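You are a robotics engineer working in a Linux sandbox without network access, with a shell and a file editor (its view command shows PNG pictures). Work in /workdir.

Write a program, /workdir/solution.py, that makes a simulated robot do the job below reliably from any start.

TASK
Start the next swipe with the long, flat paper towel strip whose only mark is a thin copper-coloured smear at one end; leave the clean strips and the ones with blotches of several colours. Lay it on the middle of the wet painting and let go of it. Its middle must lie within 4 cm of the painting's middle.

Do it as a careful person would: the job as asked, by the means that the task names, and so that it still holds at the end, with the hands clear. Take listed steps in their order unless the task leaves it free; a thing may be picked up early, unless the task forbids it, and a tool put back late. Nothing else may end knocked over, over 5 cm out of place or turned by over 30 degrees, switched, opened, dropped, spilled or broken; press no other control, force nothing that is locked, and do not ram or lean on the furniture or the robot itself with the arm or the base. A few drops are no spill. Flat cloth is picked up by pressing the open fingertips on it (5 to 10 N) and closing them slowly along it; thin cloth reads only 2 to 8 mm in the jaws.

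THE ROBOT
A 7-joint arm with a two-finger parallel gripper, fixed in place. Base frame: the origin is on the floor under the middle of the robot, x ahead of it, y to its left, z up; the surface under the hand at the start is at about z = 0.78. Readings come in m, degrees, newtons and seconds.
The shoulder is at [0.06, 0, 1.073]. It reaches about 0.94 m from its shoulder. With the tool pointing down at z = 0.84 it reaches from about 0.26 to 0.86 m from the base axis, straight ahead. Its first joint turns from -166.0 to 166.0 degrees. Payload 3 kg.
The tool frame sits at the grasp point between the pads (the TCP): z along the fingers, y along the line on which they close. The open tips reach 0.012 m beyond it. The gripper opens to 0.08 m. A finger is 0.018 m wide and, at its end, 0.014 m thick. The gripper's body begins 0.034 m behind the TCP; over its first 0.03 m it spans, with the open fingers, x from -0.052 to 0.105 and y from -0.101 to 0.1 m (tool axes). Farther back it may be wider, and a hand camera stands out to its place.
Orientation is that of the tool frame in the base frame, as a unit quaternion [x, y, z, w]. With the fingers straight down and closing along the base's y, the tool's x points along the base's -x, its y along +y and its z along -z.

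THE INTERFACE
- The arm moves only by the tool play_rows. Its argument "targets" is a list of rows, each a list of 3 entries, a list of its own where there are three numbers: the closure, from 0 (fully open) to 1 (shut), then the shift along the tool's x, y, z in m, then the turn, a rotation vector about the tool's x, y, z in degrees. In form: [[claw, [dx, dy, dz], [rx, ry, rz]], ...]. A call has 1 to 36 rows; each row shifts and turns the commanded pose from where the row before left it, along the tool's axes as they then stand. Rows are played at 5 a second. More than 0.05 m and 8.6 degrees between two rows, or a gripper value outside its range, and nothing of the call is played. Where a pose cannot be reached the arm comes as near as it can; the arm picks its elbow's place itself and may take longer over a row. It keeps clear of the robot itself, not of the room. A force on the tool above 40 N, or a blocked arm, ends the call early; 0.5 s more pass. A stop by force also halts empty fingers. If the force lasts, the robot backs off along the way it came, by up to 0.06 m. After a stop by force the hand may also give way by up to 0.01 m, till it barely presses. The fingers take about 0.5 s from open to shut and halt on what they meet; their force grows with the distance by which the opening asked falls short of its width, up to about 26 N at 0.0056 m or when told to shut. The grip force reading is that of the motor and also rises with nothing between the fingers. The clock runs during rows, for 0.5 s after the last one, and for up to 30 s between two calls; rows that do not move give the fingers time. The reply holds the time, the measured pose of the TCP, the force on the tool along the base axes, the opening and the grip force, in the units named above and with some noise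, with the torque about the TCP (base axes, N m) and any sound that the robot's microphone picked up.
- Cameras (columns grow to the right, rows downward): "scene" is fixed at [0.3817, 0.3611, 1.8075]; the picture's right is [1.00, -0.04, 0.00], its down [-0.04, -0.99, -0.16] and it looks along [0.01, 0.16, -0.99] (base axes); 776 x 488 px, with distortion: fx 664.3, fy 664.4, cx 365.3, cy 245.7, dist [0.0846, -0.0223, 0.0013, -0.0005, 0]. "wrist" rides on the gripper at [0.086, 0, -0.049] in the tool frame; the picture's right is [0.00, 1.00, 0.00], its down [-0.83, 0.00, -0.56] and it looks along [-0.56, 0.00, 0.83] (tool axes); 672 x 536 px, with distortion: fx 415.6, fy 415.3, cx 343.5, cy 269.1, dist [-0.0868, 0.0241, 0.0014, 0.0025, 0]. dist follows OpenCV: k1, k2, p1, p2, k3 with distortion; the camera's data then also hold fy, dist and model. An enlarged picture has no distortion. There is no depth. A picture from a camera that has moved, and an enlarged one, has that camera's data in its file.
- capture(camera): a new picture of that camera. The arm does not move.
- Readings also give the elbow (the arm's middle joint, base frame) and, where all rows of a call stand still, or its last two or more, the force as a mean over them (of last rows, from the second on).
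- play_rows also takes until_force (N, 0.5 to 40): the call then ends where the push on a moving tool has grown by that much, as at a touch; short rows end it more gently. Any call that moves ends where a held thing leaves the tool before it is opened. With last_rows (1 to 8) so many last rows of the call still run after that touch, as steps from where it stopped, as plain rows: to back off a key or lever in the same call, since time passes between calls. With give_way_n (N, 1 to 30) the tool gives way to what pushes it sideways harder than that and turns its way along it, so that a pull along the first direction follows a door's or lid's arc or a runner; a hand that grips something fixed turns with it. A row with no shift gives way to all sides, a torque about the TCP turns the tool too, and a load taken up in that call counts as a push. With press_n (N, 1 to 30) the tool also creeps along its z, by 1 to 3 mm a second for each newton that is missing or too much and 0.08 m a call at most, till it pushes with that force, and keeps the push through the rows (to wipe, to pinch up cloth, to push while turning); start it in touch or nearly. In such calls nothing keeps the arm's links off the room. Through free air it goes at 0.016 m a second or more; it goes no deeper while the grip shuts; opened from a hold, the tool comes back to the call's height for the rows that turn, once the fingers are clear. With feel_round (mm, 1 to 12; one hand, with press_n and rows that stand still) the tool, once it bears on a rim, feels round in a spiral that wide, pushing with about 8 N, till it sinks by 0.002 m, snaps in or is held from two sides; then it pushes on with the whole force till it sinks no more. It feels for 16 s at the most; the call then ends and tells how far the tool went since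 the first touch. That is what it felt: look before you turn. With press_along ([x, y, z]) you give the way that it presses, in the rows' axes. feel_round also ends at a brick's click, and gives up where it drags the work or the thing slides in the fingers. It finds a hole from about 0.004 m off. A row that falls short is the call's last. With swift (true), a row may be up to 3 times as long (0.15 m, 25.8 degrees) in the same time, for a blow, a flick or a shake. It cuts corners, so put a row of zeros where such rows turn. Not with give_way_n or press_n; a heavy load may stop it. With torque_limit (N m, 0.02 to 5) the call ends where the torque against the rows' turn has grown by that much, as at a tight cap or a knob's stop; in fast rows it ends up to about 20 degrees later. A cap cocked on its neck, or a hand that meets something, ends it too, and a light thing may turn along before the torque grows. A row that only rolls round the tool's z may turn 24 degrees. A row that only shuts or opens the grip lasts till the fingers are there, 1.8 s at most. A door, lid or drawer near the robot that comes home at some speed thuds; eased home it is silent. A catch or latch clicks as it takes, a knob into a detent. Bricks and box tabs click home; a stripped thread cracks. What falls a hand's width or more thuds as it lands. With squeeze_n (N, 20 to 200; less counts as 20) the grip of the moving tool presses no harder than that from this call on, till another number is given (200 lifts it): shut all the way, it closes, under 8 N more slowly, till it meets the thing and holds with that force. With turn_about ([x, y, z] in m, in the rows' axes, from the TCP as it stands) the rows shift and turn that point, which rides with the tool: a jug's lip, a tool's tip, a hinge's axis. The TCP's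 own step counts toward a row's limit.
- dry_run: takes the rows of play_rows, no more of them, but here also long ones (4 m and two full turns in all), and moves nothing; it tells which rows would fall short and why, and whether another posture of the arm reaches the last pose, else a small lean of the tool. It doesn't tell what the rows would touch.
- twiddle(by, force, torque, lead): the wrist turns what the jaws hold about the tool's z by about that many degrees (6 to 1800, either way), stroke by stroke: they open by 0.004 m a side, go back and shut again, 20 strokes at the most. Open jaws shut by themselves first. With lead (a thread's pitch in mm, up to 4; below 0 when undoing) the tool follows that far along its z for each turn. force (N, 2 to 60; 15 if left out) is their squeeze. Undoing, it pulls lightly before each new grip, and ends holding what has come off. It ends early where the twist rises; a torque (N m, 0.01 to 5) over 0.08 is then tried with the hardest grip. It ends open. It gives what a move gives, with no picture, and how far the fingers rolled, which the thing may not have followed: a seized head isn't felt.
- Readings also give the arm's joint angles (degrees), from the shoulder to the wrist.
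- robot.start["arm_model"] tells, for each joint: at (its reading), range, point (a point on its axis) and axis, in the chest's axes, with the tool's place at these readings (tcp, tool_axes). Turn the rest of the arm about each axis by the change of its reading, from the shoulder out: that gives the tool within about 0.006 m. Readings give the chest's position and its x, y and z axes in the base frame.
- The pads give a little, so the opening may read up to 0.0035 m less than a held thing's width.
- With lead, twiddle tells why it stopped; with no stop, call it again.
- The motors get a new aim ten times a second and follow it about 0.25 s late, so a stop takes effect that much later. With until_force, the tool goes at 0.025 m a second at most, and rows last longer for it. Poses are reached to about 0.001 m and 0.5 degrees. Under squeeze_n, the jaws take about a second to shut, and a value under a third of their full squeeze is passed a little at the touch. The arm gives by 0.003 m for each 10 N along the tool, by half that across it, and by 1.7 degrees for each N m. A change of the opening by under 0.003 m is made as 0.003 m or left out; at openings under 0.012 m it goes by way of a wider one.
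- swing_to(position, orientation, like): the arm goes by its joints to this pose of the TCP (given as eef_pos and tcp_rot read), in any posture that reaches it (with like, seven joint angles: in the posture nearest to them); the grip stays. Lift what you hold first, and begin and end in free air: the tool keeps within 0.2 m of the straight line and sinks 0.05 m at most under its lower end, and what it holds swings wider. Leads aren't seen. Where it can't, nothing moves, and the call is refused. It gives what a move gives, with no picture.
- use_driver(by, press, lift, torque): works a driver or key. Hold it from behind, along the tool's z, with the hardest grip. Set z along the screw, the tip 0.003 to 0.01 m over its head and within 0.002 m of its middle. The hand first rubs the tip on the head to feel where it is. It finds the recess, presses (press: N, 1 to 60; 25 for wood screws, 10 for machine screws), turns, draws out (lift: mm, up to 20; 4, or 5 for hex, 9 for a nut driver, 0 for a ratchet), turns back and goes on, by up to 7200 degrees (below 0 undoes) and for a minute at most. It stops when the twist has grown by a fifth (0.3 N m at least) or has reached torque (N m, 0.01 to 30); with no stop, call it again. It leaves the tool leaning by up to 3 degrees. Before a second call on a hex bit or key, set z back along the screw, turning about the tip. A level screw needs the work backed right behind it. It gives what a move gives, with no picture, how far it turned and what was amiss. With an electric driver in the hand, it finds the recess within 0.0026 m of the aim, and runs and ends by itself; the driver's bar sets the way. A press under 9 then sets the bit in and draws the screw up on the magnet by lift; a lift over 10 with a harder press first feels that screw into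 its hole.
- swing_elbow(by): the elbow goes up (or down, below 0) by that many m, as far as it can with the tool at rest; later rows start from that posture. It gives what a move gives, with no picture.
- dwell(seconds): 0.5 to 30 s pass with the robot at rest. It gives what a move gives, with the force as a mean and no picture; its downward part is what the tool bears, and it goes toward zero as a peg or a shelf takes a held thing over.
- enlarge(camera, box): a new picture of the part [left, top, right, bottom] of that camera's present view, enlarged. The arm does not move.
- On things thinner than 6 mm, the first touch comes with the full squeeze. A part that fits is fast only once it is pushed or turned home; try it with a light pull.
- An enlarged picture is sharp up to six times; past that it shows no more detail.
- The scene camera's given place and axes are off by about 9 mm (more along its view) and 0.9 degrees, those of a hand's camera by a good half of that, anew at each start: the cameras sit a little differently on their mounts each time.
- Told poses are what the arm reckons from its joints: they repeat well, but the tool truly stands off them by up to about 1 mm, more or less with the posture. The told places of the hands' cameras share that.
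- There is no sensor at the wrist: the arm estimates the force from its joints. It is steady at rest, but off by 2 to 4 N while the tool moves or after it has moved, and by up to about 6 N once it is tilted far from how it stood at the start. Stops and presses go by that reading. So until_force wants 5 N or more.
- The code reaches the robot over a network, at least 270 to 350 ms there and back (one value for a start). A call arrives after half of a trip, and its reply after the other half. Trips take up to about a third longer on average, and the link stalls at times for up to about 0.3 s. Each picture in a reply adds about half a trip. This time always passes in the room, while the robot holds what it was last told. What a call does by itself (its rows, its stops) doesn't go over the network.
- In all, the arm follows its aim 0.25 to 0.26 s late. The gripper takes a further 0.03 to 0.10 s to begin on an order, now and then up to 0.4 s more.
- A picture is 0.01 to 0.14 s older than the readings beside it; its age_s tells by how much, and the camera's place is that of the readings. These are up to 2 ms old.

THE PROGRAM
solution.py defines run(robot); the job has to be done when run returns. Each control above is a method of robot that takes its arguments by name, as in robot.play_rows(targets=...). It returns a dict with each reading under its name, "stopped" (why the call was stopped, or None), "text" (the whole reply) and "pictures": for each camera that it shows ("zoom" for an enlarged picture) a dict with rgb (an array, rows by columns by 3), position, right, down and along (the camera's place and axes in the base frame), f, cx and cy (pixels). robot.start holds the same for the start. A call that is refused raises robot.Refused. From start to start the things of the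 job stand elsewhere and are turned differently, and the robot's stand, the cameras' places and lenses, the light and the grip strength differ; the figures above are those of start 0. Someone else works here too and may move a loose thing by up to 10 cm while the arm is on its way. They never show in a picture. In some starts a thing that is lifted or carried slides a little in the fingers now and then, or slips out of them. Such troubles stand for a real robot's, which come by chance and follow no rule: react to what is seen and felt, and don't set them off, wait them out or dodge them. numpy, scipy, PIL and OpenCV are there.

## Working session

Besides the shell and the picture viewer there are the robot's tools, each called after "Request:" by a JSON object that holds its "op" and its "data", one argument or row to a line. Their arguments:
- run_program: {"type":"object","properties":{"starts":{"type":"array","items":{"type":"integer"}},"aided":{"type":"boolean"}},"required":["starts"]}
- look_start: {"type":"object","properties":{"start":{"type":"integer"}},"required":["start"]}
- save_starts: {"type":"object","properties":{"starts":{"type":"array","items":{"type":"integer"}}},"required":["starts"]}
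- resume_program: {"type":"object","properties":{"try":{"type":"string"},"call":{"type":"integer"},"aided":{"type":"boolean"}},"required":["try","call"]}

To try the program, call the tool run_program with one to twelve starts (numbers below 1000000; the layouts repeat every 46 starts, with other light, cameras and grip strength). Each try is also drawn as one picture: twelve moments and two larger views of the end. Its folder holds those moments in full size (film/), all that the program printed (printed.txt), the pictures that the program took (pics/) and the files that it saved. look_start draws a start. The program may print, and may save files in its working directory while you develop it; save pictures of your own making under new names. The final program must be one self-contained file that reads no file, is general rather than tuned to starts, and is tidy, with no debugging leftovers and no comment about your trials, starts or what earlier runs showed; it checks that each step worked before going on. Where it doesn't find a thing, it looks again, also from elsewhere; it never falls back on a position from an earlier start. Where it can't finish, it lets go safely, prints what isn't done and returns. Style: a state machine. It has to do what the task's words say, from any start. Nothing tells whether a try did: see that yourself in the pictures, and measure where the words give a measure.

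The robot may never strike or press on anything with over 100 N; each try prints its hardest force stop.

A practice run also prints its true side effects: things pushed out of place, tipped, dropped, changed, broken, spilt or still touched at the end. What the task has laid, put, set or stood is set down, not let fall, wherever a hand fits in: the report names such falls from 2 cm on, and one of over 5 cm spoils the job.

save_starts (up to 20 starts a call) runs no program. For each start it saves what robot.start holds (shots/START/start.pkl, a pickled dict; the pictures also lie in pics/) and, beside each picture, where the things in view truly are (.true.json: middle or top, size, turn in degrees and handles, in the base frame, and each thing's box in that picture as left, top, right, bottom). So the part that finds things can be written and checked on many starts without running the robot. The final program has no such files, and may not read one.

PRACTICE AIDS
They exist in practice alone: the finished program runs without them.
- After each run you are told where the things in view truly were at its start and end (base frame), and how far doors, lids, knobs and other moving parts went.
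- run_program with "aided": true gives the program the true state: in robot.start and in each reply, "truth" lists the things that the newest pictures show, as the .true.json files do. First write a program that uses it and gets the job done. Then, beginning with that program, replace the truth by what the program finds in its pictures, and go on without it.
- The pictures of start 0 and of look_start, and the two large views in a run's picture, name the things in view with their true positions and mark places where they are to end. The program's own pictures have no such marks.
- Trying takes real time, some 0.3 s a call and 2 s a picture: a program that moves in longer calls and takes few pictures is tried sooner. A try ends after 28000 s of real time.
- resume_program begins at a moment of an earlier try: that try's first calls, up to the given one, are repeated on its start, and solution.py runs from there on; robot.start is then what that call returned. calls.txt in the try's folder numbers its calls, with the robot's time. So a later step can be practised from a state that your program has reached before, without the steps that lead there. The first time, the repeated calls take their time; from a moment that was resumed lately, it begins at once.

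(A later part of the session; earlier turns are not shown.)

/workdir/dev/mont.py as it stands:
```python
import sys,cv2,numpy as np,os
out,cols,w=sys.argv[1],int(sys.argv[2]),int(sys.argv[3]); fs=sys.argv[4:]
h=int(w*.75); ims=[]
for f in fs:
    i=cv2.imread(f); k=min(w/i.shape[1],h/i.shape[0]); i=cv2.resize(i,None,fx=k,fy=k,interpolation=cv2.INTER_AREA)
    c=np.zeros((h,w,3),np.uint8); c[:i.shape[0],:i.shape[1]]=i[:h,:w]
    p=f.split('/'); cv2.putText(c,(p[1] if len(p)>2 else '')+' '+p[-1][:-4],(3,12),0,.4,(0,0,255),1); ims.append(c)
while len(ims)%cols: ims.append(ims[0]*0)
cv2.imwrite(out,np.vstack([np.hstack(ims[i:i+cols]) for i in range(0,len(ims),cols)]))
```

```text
truly, at the start (base frame, m): copper-stained paper strip middle [0.202, 0.507, 0.781], its own corners [[0.312, 0.548, 0.782], [0.272, 0.601, 0.782], [0.093, 0.465, 0.78], [0.133, 0.413, 0.787]], 100% lying open; wet painting middle [0.578, 0.683, 0.801], turned 54.0 degrees; torch igniter middle [-0.088, 0.725, 0.908], slid to -0.0 (shut 0.0, open 0.006); used paper strip middle [0.215, 0.65, 0.783], its own corners [[0.235, 0.571, 0.782], [0.283, 0.605, 0.782], [0.194, 0.728, 0.782], [0.149, 0.697, 0.782]], 100% lying open; torch gas knob middle [-0.106, 0.742, 0.936], turned to 0.0 degrees (shut 0.0, open 90.0); used paper strip middle [0.184, 0.72, 0.785], its own corners [[0.158, 0.646, 0.782], [0.224, 0.65, 0.782], [0.195, 0.722, 0.784], [0.137, 0.754, 0.787]], 84% lying open; paper towel strip middle [0.304, 0.304, 0.78], its own corners [[0.372, 0.21, 0.78], [0.41, 0.256, 0.78], [0.236, 0.399, 0.78], [0.198, 0.352, 0.78]], 100% lying open; butane torch middle [-0.12, 0.757, 0.853], turned 135.0 degrees
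truly, at the end (base frame, m): copper-stained paper strip middle [0.576, 0.685, 0.825], its own corners [[0.671, 0.739, 0.822], [0.62, 0.781, 0.821], [0.48, 0.648, 0.825], [0.518, 0.595, 0.821]], 87% lying open; wet painting middle [0.578, 0.683, 0.801], turned 54.0 degrees; dial middle [0.58, -0.071, 0.828], turned to 0.0 degrees (shut 0.0, open 355.0); kitchen timer middle [0.58, -0.071, 0.797], turned 150.0 degrees; paper towel strip middle [0.304, 0.304, 0.78], its own corners [[0.372, 0.21, 0.78], [0.41, 0.256, 0.78], [0.236, 0.399, 0.78], [0.198, 0.352, 0.78]], 100% lying open; paper towel strip middle [0.618, 0.246, 0.785], its own corners [[0.732, 0.268, 0.791], [0.707, 0.321, 0.783], [0.504, 0.224, 0.78], [0.53, 0.17, 0.78]], 100% lying open; ball stylus middle [0.656, 0.186, 0.786], turned 46.0 degrees; old paint brush middle [0.661, 0.221, 0.789], turned 42.0 degrees; paper towel strip middle [0.613, 0.262, 0.781], its own corners [[0.686, 0.33, 0.781], [0.634, 0.36, 0.782], [0.54, 0.195, 0.78], [0.592, 0.165, 0.78]], 100% lying open; water spray bottle trigger middle [0.735, -0.136, 0.96], turned to -0.0 degrees (shut 0.0, open 20.0); paper towel strip middle [0.62, 0.264, 0.783], its own corners [[0.727, 0.308, 0.78], [0.691, 0.356, 0.783], [0.512, 0.219, 0.78], [0.549, 0.171, 0.782]], 100% lying open; paper towel strip middle [0.614, 0.272, 0.78], its own corners [[0.674, 0.339, 0.78], [0.618, 0.361, 0.782], [0.555, 0.204, 0.78], [0.61, 0.181, 0.78]], 100% lying open; paper towel strip middle [0.617, 0.271, 0.782], its own corners [[0.705, 0.347, 0.781], [0.656, 0.381, 0.781], [0.528, 0.196, 0.78], [0.578, 0.162, 0.78]], 100% lying open; paper towel strip middle [0.629, 0.273, 0.782], its own corners [[0.731, 0.329, 0.78], [0.689, 0.373, 0.781], [0.527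, 0.217, 0.781], [0.569, 0.173, 0.782]], 100% lying open; ball stylus middle [0.693, 0.202, 0.785], turned 50.0 degrees
truly, parts that move: torch igniter slides from 0 (shut) to 6 (open) mm: -0 at the start, -0 to -0 on the way, -0 at the end; torch gas knob turns from 0 (shut) to 90 (open) degrees: 0 at the start, 0 to 0 on the way, 0 at the end; dial turns from 0 (shut) to 355 (open) degrees: 0 at the start, 0 to 0 on the way, 0 at the end; water spray bottle trigger turns from 0 (shut) to 20 (open) degrees: -0 at the start, -0 to -0 on the way, -0 at the end
The strip's middle lies 0.4 cm from the painting's middle.
Done: the strip lies on the middle of the painting and the hand is clear.

start 39: the program ran to its end; ended at 65 s after 29 calls; force stops 0; side effects: none; picture: runs/022_start39/film.png
truly, at the start (base frame, m): copper-stained paper strip middle [0.451, 0.115, 0.781], its own corners [[0.558, 0.067, 0.782], [0.567, 0.133, 0.782], [0.344, 0.163, 0.78], [0.336, 0.098, 0.787]], 100% lying open; wet painting middle [0.85, -0.011, 0.801], turned 16.0 degrees; paper towel strip middle [0.38, -0.1, 0.78], its own corners [[0.361, -0.215, 0.78], [0.421, -0.209, 0.78], [0.399, 0.015, 0.78], [0.339, 0.009, 0.78]], 100% lying open; paper towel strip middle [0.561, -0.363, 0.785], its own corners [[0.657, -0.428, 0.791], [0.677, -0.373, 0.783], [0.465, -0.298, 0.78], [0.445, -0.355, 0.78]], 100% lying open; dial middle [0.31, -0.56, 0.828], turned to 0.0 degrees (shut 0.0, open 355.0); paper towel strip middle [0.569, -0.348, 0.781], its own corners [[0.668, -0.351, 0.781], [0.652, -0.294, 0.782], [0.469, -0.344, 0.78], [0.485, -0.402, 0.78]], 100% lying open; paper towel strip middle [0.575, -0.352, 0.783], its own corners [[0.682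, -0.396, 0.78], [0.69, -0.337, 0.783], [0.467, -0.308, 0.78], [0.459, -0.367, 0.782]], 100% lying open; paper towel strip middle [0.576, -0.342, 0.78], its own corners [[0.666, -0.337, 0.78], [0.643, -0.282, 0.782], [0.486, -0.348, 0.78], [0.51, -0.403, 0.78]], 100% lying open; paper towel strip middle [0.578, -0.344, 0.782], its own corners [[0.694, -0.353, 0.781], [0.683, -0.294, 0.781], [0.462, -0.335, 0.78], [0.473, -0.394, 0.78]], 100% lying open; old paint brush middle [0.573, -0.411, 0.789], turned -3.0 degrees; ball stylus middle [0.545, -0.433, 0.786], turned 1.0 degrees; paper towel strip middle [0.588, -0.352, 0.782], its own corners [[0.7, -0.384, 0.78], [0.701, -0.324, 0.781], [0.476, -0.32, 0.781], [0.475, -0.38, 0.782]], 100% lying open; kitchen timer middle [0.31, -0.56, 0.797], turned 105.0 degrees; paper towel strip middle [0.601, -0.351, 0.781], its own corners [[0.717, -0.35, 0.78], [0.701, -0.292, 0.782], [0.485, -0.352, 0.781], [0.501, -0.41, 0.781]], 100% lying open; ball stylus middle [0.583, -0.447, 0.785], turned 5.0 degrees; ball stylus middle [0.591, -0.454, 0.783], turned 4.0 degrees
truly, at the end (base frame, m): copper-stained paper strip middle [0.855, -0.006, 0.825], its own corners [[0.955, -0.052, 0.821], [0.96, 0.014, 0.821], [0.778, 0.052, 0.825], [0.747, -0.006, 0.821]], 86% lying open; wet painting middle [0.85, -0.011, 0.801], turned 16.0 degrees; paper towel strip middle [0.38, -0.1, 0.78], its own corners [[0.361, -0.215, 0.78], [0.421, -0.209, 0.78], [0.399, 0.015, 0.78], [0.339, 0.009, 0.78]], 100% lying open; dial middle [0.31, -0.56, 0.828], turned to 0.0 degrees (shut 0.0, open 355.0); kitchen timer middle [0.31, -0.56, 0.797], turned 105.0 degrees; paper towel strip middle [0.561, -0.363, 0.785], its own corners [[0.657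, -0.428, 0.791], [0.677, -0.373, 0.783], [0.465, -0.298, 0.78], [0.445, -0.355, 0.78]], 100% lying open; paper towel strip middle [0.569, -0.348, 0.781], its own corners [[0.668, -0.351, 0.781], [0.652, -0.294, 0.782], [0.469, -0.344, 0.78], [0.485, -0.402, 0.78]], 100% lying open; paper towel strip middle [0.575, -0.352, 0.783], its own corners [[0.682, -0.396, 0.78], [0.69, -0.337, 0.783], [0.467, -0.308, 0.78], [0.459, -0.367, 0.782]], 100% lying open; paper towel strip middle [0.576, -0.342, 0.78], its own corners [[0.666, -0.337, 0.78], [0.643, -0.282, 0.782], [0.486, -0.348, 0.78], [0.51, -0.403, 0.78]], 100% lying open; paper towel strip middle [0.578, -0.344, 0.782], its own corners [[0.694, -0.353, 0.781], [0.683, -0.294, 0.781], [0.462, -0.335, 0.78], [0.473, -0.394, 0.78]], 100% lying open; old paint brush middle [0.573, -0.411, 0.789], turned -3.0 degrees; ball stylus middle [0.545, -0.433, 0.786], turned 1.0 degrees
truly, parts that move: dial turns from 0 (shut) to 355 (open) degrees: 0 at the start, 0 to 0 on the way, 0 at the end; torch igniter slides from 0 (shut) to 6 (open) mm: -0 at the start, -0 to -0 on the way, -0 at the end; torch gas knob turns from 0 (shut) to 90 (open) degrees: 0 at the start, 0 to 0 on the way, 0 at the end
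The strip's middle lies 0.9 cm from the painting's middle.
Done: the strip lies on the middle of the painting and the hand is clear.

start 40: the program ran to its end; ended at 65 s after 28 calls; force stops 0; side effects: none; picture: runs/022_start40/film.png
truly, at the start (base frame, m): copper-stained paper strip middle [0.238, 0.401, 0.781], its own corners [[0.347, 0.442, 0.782], [0.307, 0.495, 0.782], [0.128, 0.359, 0.78], [0.169, 0.307, 0.787]], 100% lying open; wet painting middle [0.613, 0.589, 0.801], turned -44.0 degrees; paper towel strip middle [0.652, 0.165, 0.782], its own corners [[0.74, 0.241, 0.781], [0.691, 0.275, 0.781], [0.563, 0.09, 0.78], [0.613, 0.056, 0.78]], 100% lying open; paper towel strip middle [0.65, 0.165, 0.78], its own corners [[0.709, 0.233, 0.78], [0.654, 0.255, 0.782], [0.59, 0.098, 0.78], [0.646, 0.075, 0.78]], 100% lying open; paper towel strip middle [0.648, 0.156, 0.781], its own corners [[0.721, 0.224, 0.781], [0.669, 0.254, 0.782], [0.575, 0.088, 0.78], [0.627, 0.059, 0.78]], 100% lying open; paper towel strip middle [0.655, 0.158, 0.783], its own corners [[0.763, 0.202, 0.78], [0.726, 0.25, 0.783], [0.548, 0.113, 0.78], [0.584, 0.065, 0.782]], 100% lying open; paper towel strip middle [0.654, 0.14, 0.785], its own corners [[0.767, 0.162, 0.791], [0.742, 0.215, 0.783], [0.539, 0.118, 0.78], [0.566, 0.064, 0.78]], 100% lying open; paper towel strip middle [0.665, 0.167, 0.782], its own corners [[0.766, 0.223, 0.78], [0.725, 0.267, 0.781], [0.563, 0.111, 0.781], [0.604, 0.067, 0.782]], 100% lying open; paper towel strip middle [0.673, 0.177, 0.781], its own corners [[0.755, 0.26, 0.78], [0.702, 0.289, 0.782], [0.591, 0.094, 0.781], [0.644, 0.064, 0.781]], 100% lying open; paper towel strip middle [0.339, 0.198,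 0.78], its own corners [[0.407, 0.104, 0.78], [0.445, 0.15, 0.78], [0.271, 0.292, 0.78], [0.233, 0.246, 0.78]], 100% lying open; old paint brush middle [0.696, 0.115, 0.789], turned 42.0 degrees; ball stylus middle [0.691, 0.08, 0.786], turned 46.0 degrees; ball stylus middle [0.728, 0.096, 0.785], turned 50.0 degrees; ball stylus middle [0.739, 0.097, 0.783], turned 49.0 degrees; silicone spatula middle [0.774, 0.337, 0.836], turned -98.0 degrees; paint cup middle [0.781, 0.378, 0.803], turned 135.0 degrees
truly, at the end (base frame, m): copper-stained paper strip middle [0.61, 0.589, 0.825], its own corners [[0.706, 0.646, 0.822], [0.655, 0.687, 0.821], [0.511, 0.546, 0.828], [0.552, 0.495, 0.827]], 91% lying open; wet painting middle [0.613, 0.589, 0.801], turned -44.0 degrees; paper towel strip middle [0.339, 0.198, 0.78], its own corners [[0.407, 0.104, 0.78], [0.445, 0.15, 0.78], [0.271, 0.292, 0.78], [0.233, 0.246, 0.78]], 100% lying open; paper towel strip middle [0.654, 0.14, 0.785], its own corners [[0.767, 0.162, 0.791], [0.742, 0.215, 0.783], [0.539, 0.118, 0.78], [0.566, 0.064, 0.78]], 100% lying open; paper towel strip middle [0.648, 0.156, 0.781], its own corners [[0.721, 0.224, 0.781], [0.669, 0.254, 0.782], [0.575, 0.088, 0.78], [0.627, 0.059, 0.78]], 100% lying open; paper towel strip middle [0.65, 0.165, 0.78], its own corners [[0.709, 0.233, 0.78], [0.654, 0.255, 0.782], [0.59, 0.098, 0.78], [0.646, 0.075, 0.78]], 100% lying open; paper towel strip middle [0.652, 0.165, 0.782], its own corners [[0.74, 0.241, 0.781], [0.691, 0.275, 0.781], [0.563, 0.09, 0.78], [0.613, 0.056, 0.78]], 100% lying open; paper towel strip middle [0.655, 0.158, 0.783], its own corners [[0.763, 0.202, 0.78], [0.726, 0.25, 0.783], [0.548, 0.113, 0.78], [0.584, 0.065, 0.782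]], 100% lying open; paper towel strip middle [0.665, 0.167, 0.782], its own corners [[0.766, 0.223, 0.78], [0.725, 0.267, 0.781], [0.563, 0.111, 0.781], [0.604, 0.067, 0.782]], 100% lying open; old paint brush middle [0.696, 0.115, 0.789], turned 42.0 degrees; paper towel strip middle [0.673, 0.177, 0.781], its own corners [[0.755, 0.26, 0.78], [0.702, 0.289, 0.782], [0.591, 0.094, 0.781], [0.644, 0.064, 0.781]], 100% lying open; ball stylus middle [0.691, 0.08, 0.786], turned 46.0 degrees; dial middle [0.615, -0.177, 0.828], turned to 0.0 degrees (shut 0.0, open 355.0)
truly, parts that move: dial turns from 0 (shut) to 355 (open) degrees: 0 at the start, 0 to 0 on the way, 0 at the end; torch igniter slides from 0 (shut) to 6 (open) mm: -0 at the start, -0 to -0 on the way, -0 at the end; torch gas knob turns from 0 (shut) to 90 (open) degrees: 0 at the start, 0 to 0 on the way, 0 at the end
The strip's middle lies 0.3 cm from the painting's middle.
Done: the strip lies on the middle of the painting and the hand is clear.

start 41: the program ran to its end; ended at 69 s after 30 calls; force stops 0; side effects: none; picture: runs/022_start41/film.png
truly, at the start (base frame, m): copper-stained paper strip middle [0.238, 0.542, 0.781], its own corners [[0.347, 0.584, 0.782], [0.307, 0.636, 0.782], [0.128, 0.5, 0.78], [0.169, 0.449, 0.787]], 100% lying open; wet painting middle [0.592, 0.704, 0.801], turned -138.0 degrees; paper towel strip middle [0.339, 0.339, 0.78], its own corners [[0.407, 0.245, 0.78], [0.445, 0.291, 0.78], [0.271, 0.434, 0.78], [0.233, 0.387, 0.78]], 100% lying open; used paper strip middle [0.251, 0.685, 0.783], its own corners [[0.271, 0.607, 0.782], [0.318, 0.64, 0.782], [0.229, 0.763, 0.782], [0.184, 0.732, 0.782]], 100% lying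 open; torch igniter middle [-0.053, 0.76, 0.908], slid to -0.0 (shut 0.0, open 0.006)
truly, at the end (base frame, m): copper-stained paper strip middle [0.597, 0.704, 0.828], its own corners [[0.694, 0.762, 0.821], [0.637, 0.792, 0.821], [0.499, 0.656, 0.821], [0.542, 0.608, 0.831]], 85% lying open; wet painting middle [0.592, 0.704, 0.801], turned -138.0 degrees; dial middle [0.615, -0.035, 0.828], turned to 0.0 degrees (shut 0.0, open 355.0); kitchen timer middle [0.615, -0.035, 0.797], turned 150.0 degrees; paper towel strip middle [0.339, 0.339, 0.78], its own corners [[0.407, 0.245, 0.78], [0.445, 0.291, 0.78], [0.271, 0.434, 0.78], [0.233, 0.387, 0.78]], 100% lying open
truly, parts that move: torch igniter slides from 0 (shut) to 6 (open) mm: -0 at the start, -0 to -0 on the way, -0 at the end; dial turns from 0 (shut) to 355 (open) degrees: 0 at the start, 0 to 0 on the way, 0 at the end
The strip's middle lies 0.5 cm from the painting's middle.
Done: the strip lies on the middle of the painting and the hand is clear.

start 42: the program ran to its end; ended at 69 s after 30 calls; force stops 0; side effects: none; picture: runs/022_start42/film.png
truly, at the start (base frame, m): copper-stained paper strip middle [0.451, 0.116, 0.781], its own corners [[0.558, 0.067, 0.782], [0.567, 0.133, 0.782], [0.344, 0.163, 0.78], [0.336, 0.098, 0.787]], 100% lying open; wet painting middle [0.934, 0.02, 0.801], turned -6.0 degrees; paper towel strip middle [0.38, -0.1, 0.78], its own corners [[0.361, -0.215, 0.78], [0.421, -0.209, 0.78], [0.399, 0.015, 0.78], [0.339, 0.009, 0.78]], 100% lying open; paper towel strip middle [0.561, -0.363, 0.785], its own corners [[0.657, -0.428, 0.791], [0.677, -0.372, 0.783], [0.465, -0.298, 0.78], [0.445, -0.355, 0.78]], 100%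 lying open; paper towel strip middle [0.569, -0.348, 0.781], its own corners [[0.668, -0.351, 0.781], [0.652, -0.293, 0.782], [0.469, -0.344, 0.78], [0.485, -0.402, 0.78]], 100% lying open; paper towel strip middle [0.576, -0.342, 0.78], its own corners [[0.666, -0.336, 0.78], [0.643, -0.281, 0.782], [0.487, -0.348, 0.78], [0.51, -0.403, 0.78]], 100% lying open; paper towel strip middle [0.578, -0.344, 0.782], its own corners [[0.694, -0.353, 0.781], [0.683, -0.294, 0.781], [0.462, -0.335, 0.78], [0.473, -0.394, 0.78]], 100% lying open; paper towel strip middle [0.575, -0.352, 0.783], its own corners [[0.682, -0.396, 0.78], [0.69, -0.337, 0.783], [0.467, -0.307, 0.78], [0.459, -0.367, 0.782]], 100% lying open; paper towel strip middle [0.588, -0.352, 0.782], its own corners [[0.7, -0.384, 0.78], [0.701, -0.324, 0.781], [0.476, -0.319, 0.781], [0.475, -0.379, 0.782]], 100% lying open; old paint brush middle [0.573, -0.411, 0.789], turned -3.0 degrees; paper towel strip middle [0.601, -0.351, 0.781], its own corners [[0.718, -0.35, 0.78], [0.701, -0.292, 0.782], [0.485, -0.352, 0.781], [0.501, -0.41, 0.781]], 100% lying open; ball stylus middle [0.545, -0.432, 0.786], turned 1.0 degrees; ball stylus middle [0.583, -0.446, 0.785], turned 5.0 degrees; ball stylus middle [0.591, -0.454, 0.783], turned 4.0 degrees; dial middle [0.31, -0.56, 0.828], turned to 0.0 degrees (shut 0.0, open 355.0); kitchen timer middle [0.31, -0.56, 0.797], turned 105.0 degrees
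truly, at the end (base frame, m): copper-stained paper strip middle [0.929, 0.032, 0.825], its own corners [[1.039, 0.006, 0.821], [1.03, 0.072, 0.821], [0.831, 0.071, 0.826], [0.822, 0.006, 0.821]], 89% lying open; wet painting middle [0.934, 0.02, 0.801], turned -6.0 degrees; paper towel strip middle [0.38, -0.1, 0.78], its own corners [[0.361, -0.215, 0.78], [0.421, -0.209, 0.78], [0.399, 0.015, 0.78], [0.339, 0.009, 0.78]], 100% lying open; dial middle [0.31, -0.56, 0.828], turned to 0.0 degrees (shut 0.0, open 355.0); paper towel strip middle [0.561, -0.363, 0.785], its own corners [[0.657, -0.428, 0.791], [0.677, -0.372, 0.783], [0.465, -0.298, 0.78], [0.445, -0.355, 0.78]], 100% lying open; paper towel strip middle [0.569, -0.348, 0.781], its own corners [[0.668, -0.351, 0.781], [0.652, -0.293, 0.782], [0.469, -0.344, 0.78], [0.485, -0.402, 0.78]], 100% lying open; paper towel strip middle [0.575, -0.352, 0.783], its own corners [[0.682, -0.396, 0.78], [0.69, -0.337, 0.783], [0.467, -0.307, 0.78], [0.459, -0.367, 0.782]], 100% lying open; paper towel strip middle [0.576, -0.342, 0.78], its own corners [[0.666, -0.336, 0.78], [0.643, -0.281, 0.782], [0.487, -0.348, 0.78], [0.51, -0.403, 0.78]], 100% lying open; paper towel strip middle [0.578, -0.344, 0.782], its own corners [[0.694, -0.353, 0.781], [0.683, -0.294, 0.781], [0.462, -0.335, 0.78], [0.473, -0.394, 0.78]], 100% lying open; kitchen timer middle [0.31, -0.56, 0.797], turned 105.0 degrees; old paint brush middle [0.573, -0.411, 0.789], turned -3.0 degrees; paper towel strip middle [0.588, -0.352, 0.782], its own corners [[0.7, -0.384, 0.78], [0.701, -0.324, 0.781], [0.476, -0.319, 0.781], [0.475, -0.379, 0.782]], 100% lying open; ball stylus middle [0.545, -0.432, 0.786], turned 1.0 degrees; paper towel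 strip middle [0.601, -0.351, 0.781], its own corners [[0.718, -0.35, 0.78], [0.701, -0.292, 0.782], [0.485, -0.352, 0.781], [0.501, -0.41, 0.781]], 100% lying open
truly, parts that move: dial turns from 0 (shut) to 355 (open) degrees: 0 at the start, 0 to 0 on the way, 0 at the end; torch igniter slides from 0 (shut) to 6 (open) mm: -0 at the start, -0 to -0 on the way, -0 at the end; torch gas knob turns from 0 (shut) to 90 (open) degrees: 0 at the start, 0 to 0 on the way, 0 at the end
The strip's middle lies 1.1 cm from the painting's middle.
Done: the strip lies on the middle of the painting and the hand is clear.

start 43: the program ran to its end; ended at 75 s after 31 calls; force stops 0; side effects: none; picture: runs/022_start43/film.png
truly, at the start (base frame, m): copper-stained paper strip middle [0.202, 0.507, 0.781], its own corners [[0.312, 0.548, 0.782], [0.272, 0.601, 0.782], [0.093, 0.465, 0.78], [0.133, 0.413, 0.787]], 100% lying open; wet painting middle [0.601, 0.711, 0.801], turned -150.0 degrees; paper towel strip middle [0.304, 0.304, 0.78], its own corners [[0.372, 0.21, 0.78], [0.41, 0.256, 0.78], [0.236, 0.399, 0.78], [0.198, 0.352, 0.78]], 100% lying open; paper towel strip middle [0.613, 0.262, 0.781], its own corners [[0.686, 0.33, 0.781], [0.634, 0.36, 0.782], [0.54, 0.195, 0.78], [0.592, 0.165, 0.78]], 100% lying open; paper towel strip middle [0.614, 0.272, 0.78], its own corners [[0.674, 0.339, 0.78], [0.618, 0.361, 0.782], [0.555, 0.204, 0.78], [0.61, 0.181, 0.78]], 100% lying open; paper towel strip middle [0.617, 0.271, 0.782], its own corners [[0.705, 0.347, 0.781], [0.656, 0.381, 0.781], [0.528, 0.196, 0.78], [0.578, 0.162, 0.78]], 100% lying open; paper towel strip middle [0.62, 0.264, 0.783], its own corners [[0.727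, 0.308, 0.78], [0.691, 0.356, 0.783], [0.512, 0.219, 0.78], [0.549, 0.171, 0.782]], 100% lying open; paper towel strip middle [0.618, 0.246, 0.785], its own corners [[0.732, 0.268, 0.791], [0.707, 0.321, 0.783], [0.504, 0.224, 0.78], [0.53, 0.17, 0.78]], 100% lying open; paper towel strip middle [0.629, 0.273, 0.782], its own corners [[0.731, 0.329, 0.78], [0.689, 0.373, 0.781], [0.527, 0.217, 0.781], [0.569, 0.173, 0.782]], 100% lying open; paper towel strip middle [0.638, 0.283, 0.781], its own corners [[0.719, 0.366, 0.78], [0.667, 0.396, 0.782], [0.556, 0.2, 0.781], [0.608, 0.17, 0.781]], 100% lying open; old paint brush middle [0.661, 0.221, 0.789], turned 42.0 degrees; drip pad middle [0.486, 0.626, 0.781], its own corners [[0.89, 0.618, 0.781], [0.478, 1.03, 0.781], [0.082, 0.634, 0.781], [0.494, 0.222, 0.781]], 100% lying open; ball stylus middle [0.656, 0.186, 0.786], turned 46.0 degrees; used paper strip middle [0.215, 0.65, 0.783], its own corners [[0.235, 0.571, 0.782], [0.283, 0.605, 0.782], [0.194, 0.728, 0.782], [0.149, 0.697, 0.782]], 100% lying open; ball stylus middle [0.693, 0.202, 0.785], turned 50.0 degrees
truly, at the end (base frame, m): copper-stained paper strip middle [0.601, 0.711, 0.827], its own corners [[0.7, 0.757, 0.821], [0.652, 0.803, 0.821], [0.501, 0.675, 0.824], [0.54, 0.622, 0.822]], 90% lying open; wet painting middle [0.601, 0.711, 0.801], turned -150.0 degrees; dial middle [0.58, -0.071, 0.828], turned to 0.0 degrees (shut 0.0, open 355.0); kitchen timer middle [0.58, -0.071, 0.797], turned 150.0 degrees; paper towel strip middle [0.304, 0.304, 0.78], its own corners [[0.372, 0.21, 0.78], [0.41, 0.256, 0.78], [0.236, 0.399, 0.78], [0.198, 0.352, 0.78]], 100% lying open; paper towel strip middle [0.618, 0.246, 0.785], its own corners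 [[0.732, 0.268, 0.791], [0.707, 0.321, 0.783], [0.504, 0.224, 0.78], [0.53, 0.17, 0.78]], 100% lying open; ball stylus middle [0.656, 0.186, 0.786], turned 46.0 degrees; old paint brush middle [0.661, 0.221, 0.789], turned 42.0 degrees; paper towel strip middle [0.613, 0.262, 0.781], its own corners [[0.686, 0.33, 0.781], [0.634, 0.36, 0.782], [0.54, 0.195, 0.78], [0.592, 0.165, 0.78]], 100% lying open; paper towel strip middle [0.62, 0.264, 0.783], its own corners [[0.727, 0.308, 0.78], [0.691, 0.356, 0.783], [0.512, 0.219, 0.78], [0.549, 0.171, 0.782]], 100% lying open; paper towel strip middle [0.614, 0.272, 0.78], its own corners [[0.674, 0.339, 0.78], [0.618, 0.361, 0.782], [0.555, 0.204, 0.78], [0.61, 0.181, 0.78]], 100% lying open; paper towel strip middle [0.617, 0.271, 0.782], its own corners [[0.705, 0.347, 0.781], [0.656, 0.381, 0.781], [0.528, 0.196, 0.78], [0.578, 0.162, 0.78]], 100% lying open; paper towel strip middle [0.629, 0.273, 0.782], its own corners [[0.731, 0.329, 0.78], [0.689, 0.373, 0.781], [0.527, 0.217, 0.781], [0.569, 0.173, 0.782]], 100% lying open; water spray bottle middle [0.742, -0.106, 0.892], turned 75.0 degrees
truly, parts that move: dial turns from 0 (shut) to 355 (open) degrees: 0 at the start, 0 to 0 on the way, 0 at the end; torch igniter slides from 0 (shut) to 6 (open) mm: -0 at the start, -0 to -0 on the way, -0 at the end; torch gas knob turns from 0 (shut) to 90 (open) degrees: 0 at the start, 0 to 0 on the way, 0 at the end
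The strip's middle lies 0.2 cm from the painting's middle.
Done: the strip lies on the middle of the painting and the hand is clear.

start 44: the program ran to its end; ended at 69 s after 30 calls; force stops 0; side effects: none; picture: runs/022_start44/film.png
truly, at the start (base frame, m): copper-stained paper strip middle [0.202, 0.507, 0.781], its own corners [[0.312, 0.548, 0.782], [0.272, 0.601, 0.782], [0.093, 0.465, 0.78], [0.133, 0.413, 0.787]], 100% lying open; wet painting middle [0.555, 0.677, 0.801], turned -134.0 degrees; butane torch middle [-0.12, 0.757, 0.853], turned 135.0 degrees; used paper strip middle [0.215, 0.65, 0.783], its own corners [[0.235, 0.571, 0.782], [0.283, 0.605, 0.782], [0.194, 0.728, 0.782], [0.149, 0.697, 0.782]], 100% lying open; used paper strip middle [0.184, 0.72, 0.785], its own corners [[0.158, 0.646, 0.782], [0.224, 0.65, 0.782], [0.195, 0.722, 0.784], [0.137, 0.754, 0.787]], 84% lying open; wooden stirring stick middle [0.085, 0.891, 0.781], turned -139.0 degrees; wooden stirring stick middle [0.057, 0.908, 0.781], turned -134.0 degrees; silicone spatula middle [0.172, 0.884, 0.834], turned 175.0 degrees; wooden stirring stick middle [0.028, 0.925, 0.781], turned -129.0 degrees; paint cup middle [0.213, 0.88, 0.802], turned 135.0 degrees; paper towel strip middle [0.304, 0.304, 0.78], its own corners [[0.372, 0.21, 0.78], [0.41, 0.256, 0.78], [0.236, 0.399, 0.78], [0.198, 0.352, 0.78]], 100% lying open
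truly, at the end (base frame, m): copper-stained paper strip middle [0.556, 0.675, 0.826], its own corners [[0.651, 0.733, 0.821], [0.6, 0.774, 0.821], [0.459, 0.627, 0.823], [0.504, 0.579, 0.821]], 89% lying open; wet painting middle [0.555, 0.677, 0.801], turned -134.0 degrees; paper towel strip middle [0.304, 0.304, 0.78], its own corners [[0.372, 0.21, 0.78], [0.41, 0.256, 0.78], [0.236, 0.399, 0.78], [0.198, 0.352, 0.78]], 100% lying open; dial middle [0.58, -0.071, 0.828], turned to 0.0 degrees (shut 0.0, open 355.0); kitchen timer middle [0.58, -0.071, 0.797], turned 150.0 degrees; paper towel strip middle [0.618, 0.246, 0.785], its own corners [[0.732, 0.268, 0.791], [0.707, 0.321, 0.783], [0.504, 0.224, 0.78], [0.53, 0.17, 0.78]], 100% lying open; paper towel strip middle [0.613, 0.262, 0.781], its own corners [[0.686, 0.33, 0.781], [0.634, 0.36, 0.782], [0.54, 0.195, 0.78], [0.592, 0.165, 0.78]], 100% lying open; paper towel strip middle [0.62, 0.264, 0.783], its own corners [[0.727, 0.308, 0.78], [0.691, 0.356, 0.783], [0.512, 0.219, 0.78], [0.549, 0.171, 0.782]], 100% lying open; paper towel strip middle [0.614, 0.272, 0.78], its own corners [[0.674, 0.339, 0.78], [0.618, 0.361, 0.782], [0.555, 0.204, 0.78], [0.61, 0.181, 0.78]], 100% lying open; paper towel strip middle [0.617, 0.271, 0.782], its own corners [[0.705, 0.347, 0.781], [0.656, 0.381, 0.781], [0.528, 0.196, 0.78], [0.578, 0.162, 0.78]], 100% lying open; old paint brush middle [0.661, 0.221, 0.789], turned 42.0 degrees; ball stylus middle [0.656, 0.186, 0.786], turned 46.0 degrees; paper towel strip middle [0.629, 0.273, 0.782], its own corners [[0.731, 0.329, 0.78], [0.689, 0.373, 0.781], [0.527, 0.217, 0.781], [0.569, 0.173, 0.782]], 100% lying open; paper towel strip middle [0.638, 0.283, 0.781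], its own corners [[0.719, 0.366, 0.78], [0.667, 0.396, 0.782], [0.556, 0.2, 0.781], [0.608, 0.17, 0.781]], 100% lying open; ball stylus middle [0.693, 0.202, 0.785], turned 50.0 degrees
truly, parts that move: dial turns from 0 (shut) to 355 (open) degrees: 0 at the start, 0 to 0 on the way, 0 at the end
The strip's middle lies 0.1 cm from the painting's middle.
Done: the strip lies on the middle of the painting and the hand is clear.

start 45: the program ran to its end; ended at 65 s after 28 calls; force stops 0; side effects: none; picture: runs/022_start45/film.png
truly, at the start (base frame, m): copper-stained paper strip middle [0.238, 0.471, 0.781], its own corners [[0.347, 0.513, 0.782], [0.307, 0.565, 0.782], [0.128, 0.429, 0.78], [0.169, 0.378, 0.787]], 100% lying open; wet painting middle [0.605, 0.611, 0.801], turned 49.0 degrees; paper towel strip middle [0.339, 0.269, 0.78], its own corners [[0.407, 0.174, 0.78], [0.445, 0.221, 0.78], [0.271, 0.363, 0.78], [0.233, 0.317, 0.78]], 100% lying open; drip pad middle [0.521, 0.59, 0.781], its own corners [[0.925, 0.583, 0.781], [0.513, 0.994, 0.781], [0.117, 0.598, 0.781], [0.529, 0.187, 0.781]], 100% lying open; used paper strip middle [0.251, 0.615, 0.783], its own corners [[0.271, 0.536, 0.782], [0.318, 0.569, 0.782], [0.229, 0.693, 0.782], [0.185, 0.661, 0.782]], 100% lying open; paper towel strip middle [0.65, 0.236, 0.78], its own corners [[0.709, 0.304, 0.78], [0.654, 0.326, 0.782], [0.59, 0.168, 0.78], [0.646, 0.146, 0.78]], 100% lying open; paper towel strip middle [0.652, 0.236, 0.782], its own corners [[0.74, 0.312, 0.781], [0.691, 0.346, 0.781], [0.563, 0.16, 0.78], [0.613, 0.126, 0.78]], 100% lying open; paper towel strip middle [0.648, 0.227, 0.781], its own corners [[0.721, 0.295, 0.781],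 [0.669, 0.324, 0.782], [0.575, 0.159, 0.78], [0.627, 0.13, 0.78]], 100% lying open; paper towel strip middle [0.655, 0.228, 0.783], its own corners [[0.763, 0.273, 0.78], [0.726, 0.32, 0.783], [0.548, 0.184, 0.78], [0.584, 0.136, 0.782]], 100% lying open; paper towel strip middle [0.665, 0.238, 0.782], its own corners [[0.766, 0.294, 0.78], [0.725, 0.337, 0.781], [0.563, 0.181, 0.781], [0.604, 0.138, 0.782]], 100% lying open; paper towel strip middle [0.654, 0.21, 0.785], its own corners [[0.767, 0.232, 0.791], [0.742, 0.286, 0.783], [0.539, 0.188, 0.78], [0.566, 0.134, 0.78]], 100% lying open; paper towel strip middle [0.673, 0.248, 0.781], its own corners [[0.755, 0.331, 0.78], [0.702, 0.36, 0.782], [0.591, 0.165, 0.781], [0.644, 0.135, 0.781]], 100% lying open; old paint brush middle [0.696, 0.185, 0.789], turned 42.0 degrees; used paper strip middle [0.219, 0.685, 0.785], its own corners [[0.193, 0.611, 0.782], [0.259, 0.615, 0.782], [0.231, 0.687, 0.784], [0.173, 0.718, 0.787]], 84% lying open; silicone spatula middle [0.774, 0.408, 0.836], turned -98.0 degrees; ball stylus middle [0.691, 0.15, 0.786], turned 46.0 degrees
truly, at the end (base frame, m): copper-stained paper strip middle [0.603, 0.612, 0.825], its own corners [[0.705, 0.662, 0.822], [0.657, 0.707, 0.821], [0.503, 0.577, 0.821], [0.537, 0.522, 0.821]], 90% lying open; wet painting middle [0.605, 0.611, 0.801], turned 49.0 degrees; paper towel strip middle [0.339, 0.269, 0.78], its own corners [[0.407, 0.174, 0.78], [0.445, 0.221, 0.78], [0.271, 0.363, 0.78], [0.233, 0.317, 0.78]], 100% lying open; dial middle [0.615, -0.106, 0.828], turned to 0.0 degrees (shut 0.0, open 355.0); kitchen timer middle [0.615, -0.106, 0.797], turned 150.0 degrees; paper towel strip middle [0.654, 0.21, 0.785], its own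 corners [[0.767, 0.232, 0.791], [0.742, 0.286, 0.783], [0.539, 0.188, 0.78], [0.566, 0.134, 0.78]], 100% lying open; paper towel strip middle [0.648, 0.227, 0.781], its own corners [[0.721, 0.295, 0.781], [0.669, 0.324, 0.782], [0.575, 0.159, 0.78], [0.627, 0.13, 0.78]], 100% lying open; paper towel strip middle [0.655, 0.228, 0.783], its own corners [[0.763, 0.273, 0.78], [0.726, 0.32, 0.783], [0.548, 0.184, 0.78], [0.584, 0.136, 0.782]], 100% lying open; old paint brush middle [0.696, 0.185, 0.789], turned 42.0 degrees; paper towel strip middle [0.65, 0.236, 0.78], its own corners [[0.709, 0.304, 0.78], [0.654, 0.326, 0.782], [0.59, 0.168, 0.78], [0.646, 0.146, 0.78]], 100% lying open; ball stylus middle [0.691, 0.15, 0.786], turned 46.0 degrees; paper towel strip middle [0.652, 0.236, 0.782], its own corners [[0.74, 0.312, 0.781], [0.691, 0.346, 0.781], [0.563, 0.16, 0.78], [0.613, 0.126, 0.78]], 100% lying open; paper towel strip middle [0.665, 0.238, 0.782], its own corners [[0.766, 0.294, 0.78], [0.725, 0.337, 0.781], [0.563, 0.181, 0.781], [0.604, 0.138, 0.782]], 100% lying open
truly, parts that move: dial turns from 0 (shut) to 355 (open) degrees: 0 at the start, 0 to 0 on the way, 0 at the end
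The strip's middle lies 0.1 cm from the painting's middle.
Done: the strip lies on the middle of the painting and the hand is clear.
```

```bash
cd /workdir && python - <<'E'
import numpy as np
d={34:((.581,.621),(.579,.624)),35:((.607,.698),(.612,.698)),36:((.58,.682),(.581,.687)),37:((.693,.606),(.692,.614)),38:((.576,.685),(.578,.683)),39:((.855,-.006),(.85,-.011)),40:((.61,.589),(.613,.589)),41:((.597,.704),(.592,.704)),42:((.929,.032),(.934,.02)),43:((.601,.711),(.601,.711)),44:((.556,.675),(.555,.677)),45:((.603,.612),(.605,.611))}
for k,(a,b) in d.items(): print(k, round(100*np.linalg.norm(np.subtract(a,b)),1),'cm')
E
ls runs/022_start42/film runs/022_start42/pics; cmp solution.py dev/main.py && echo same; grep -nE "open\(|pickle|imwrite|truth|import os" solution.py
files=""; for s in 34 35 36 37 38 39 40 41 42 43 44 45; do files="$files $(ls runs/022_start$s/pics/*.png | tail -1)"; done; echo $files; python dev/mont.py dev/final.png 4 480 $files
```

```text
34 0.4 cm
35 0.5 cm
36 0.5 cm
37 0.8 cm
38 0.3 cm
39 0.7 cm
40 0.3 cm
41 0.5 cm
42 1.3 cm
43 0.0 cm
44 0.2 cm
45 0.2 cm
runs/022_start42/film:
00_0s.png
01_0s.png
02_7s.png
03_14s.png
04_22s.png
05_31s.png
06_36s.png
07_44s.png
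08_54s.png
09_61s.png
10_68s.png
11_69s.png

runs/022_start42/pics:
000_scene.json
000_scene.png
000_wrist.json
000_wrist.png
001_scene.json
001_scene.png
002_zoom.json
002_zoom.png
004_zoom.json
004_zoom.png
006_zoom.json
006_zoom.png
010_wrist.json
010_wrist.png
013_wrist.json
013_wrist.png
014_zoom.json
014_zoom.png
017_wrist.json
017_wrist.png
019_wrist.json
019_wrist.png
026_wrist.json
026_wrist.png
032_zoom.json
032_zoom.png
039_zoom.json
039_zoom.png
same
runs/022_start34/pics/038_zoom.png runs/022_start35/pics/041_zoom.png runs/022_start36/pics/039_zoom.png runs/022_start37/pics/041_zoom.png runs/022_start38/pics/039_zoom.png runs/022_start39/pics/037_zoom.png runs/022_start40/pics/036_zoom.png runs/022_start41/pics/039_zoom.png runs/022_start42/pics/039_zoom.png runs/022_start43/pics/041_zoom.png runs/022_start44/pics/040_zoom.png runs/022_start45/pics/036_zoom.png
```

View /workdir/runs/022_start42/film.png

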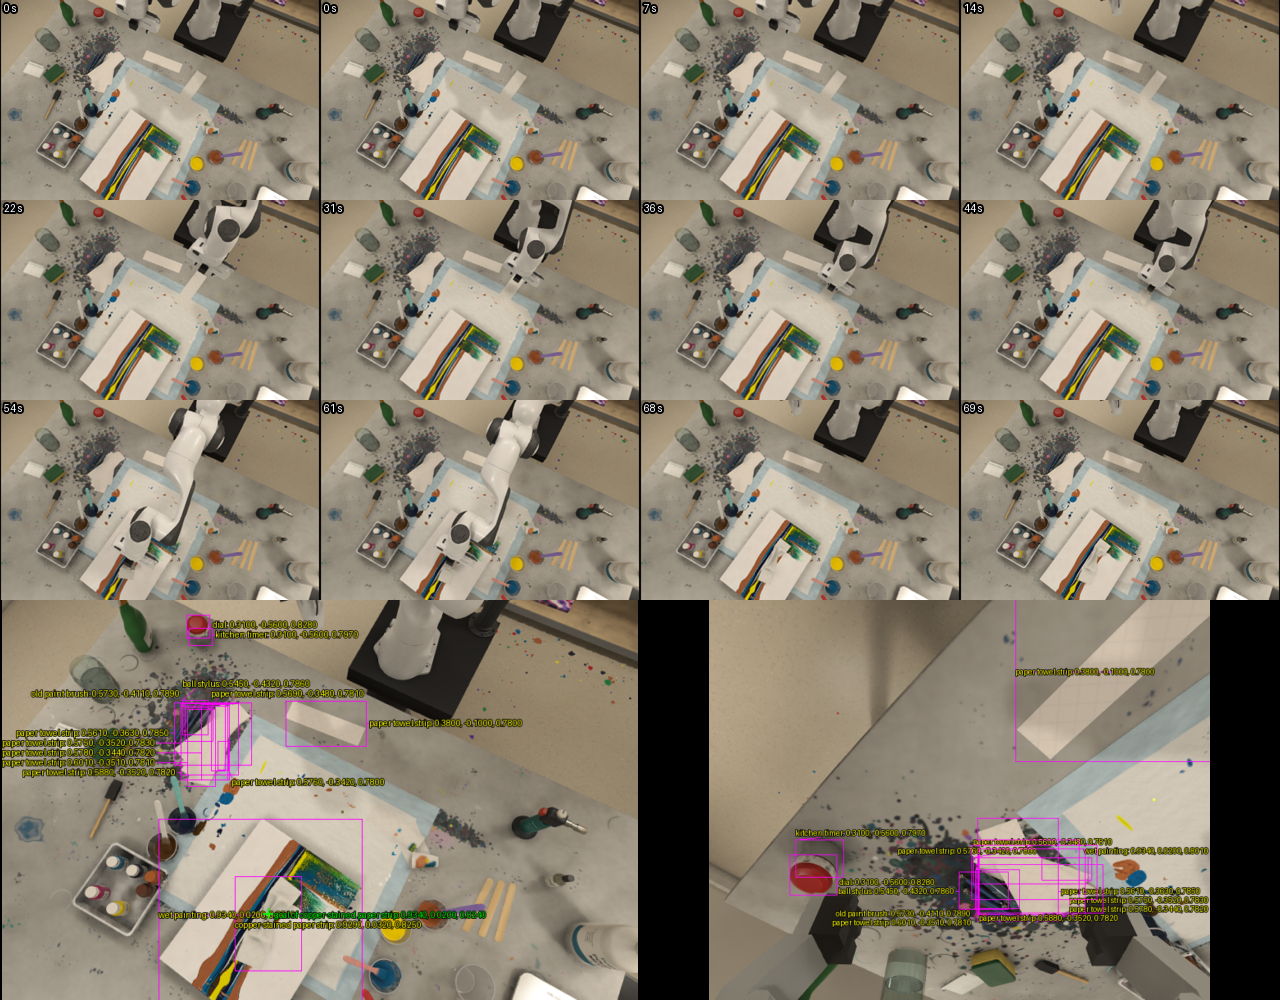

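View /workdir/dev/final.png

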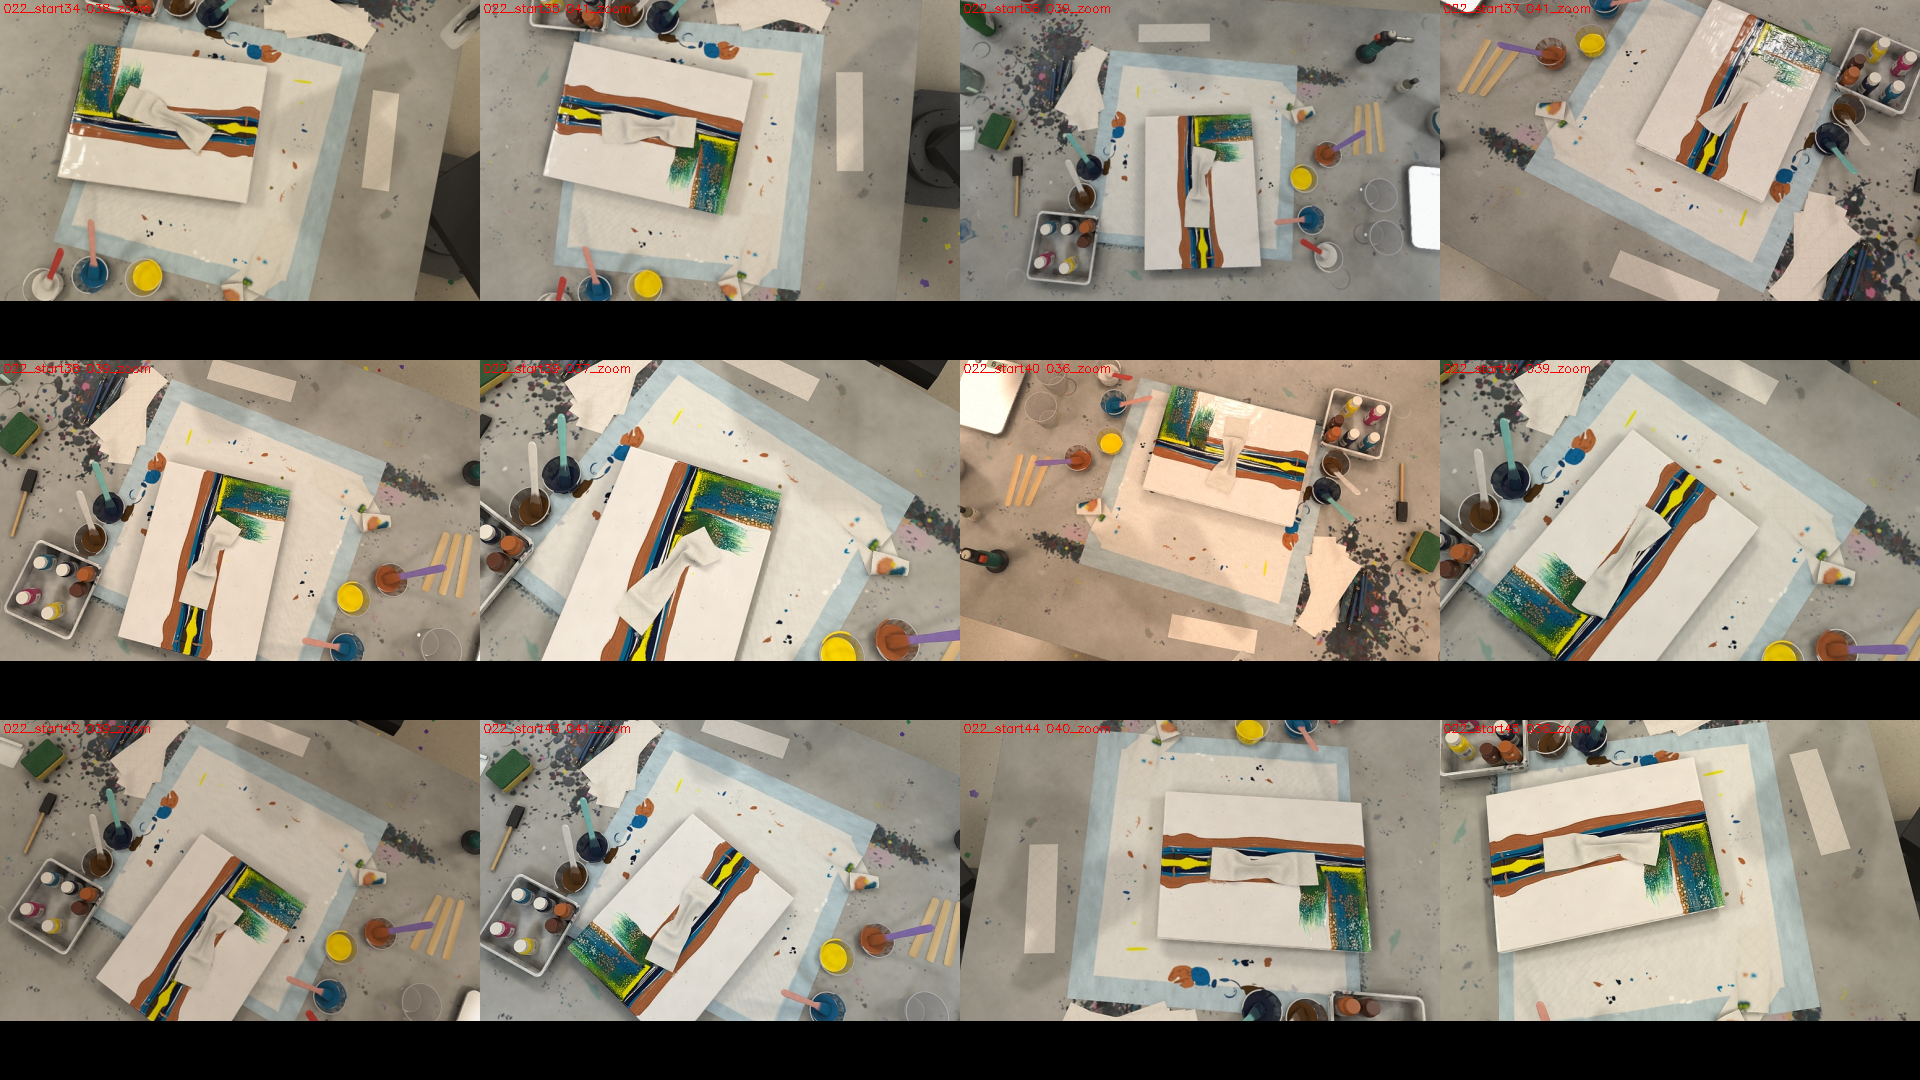

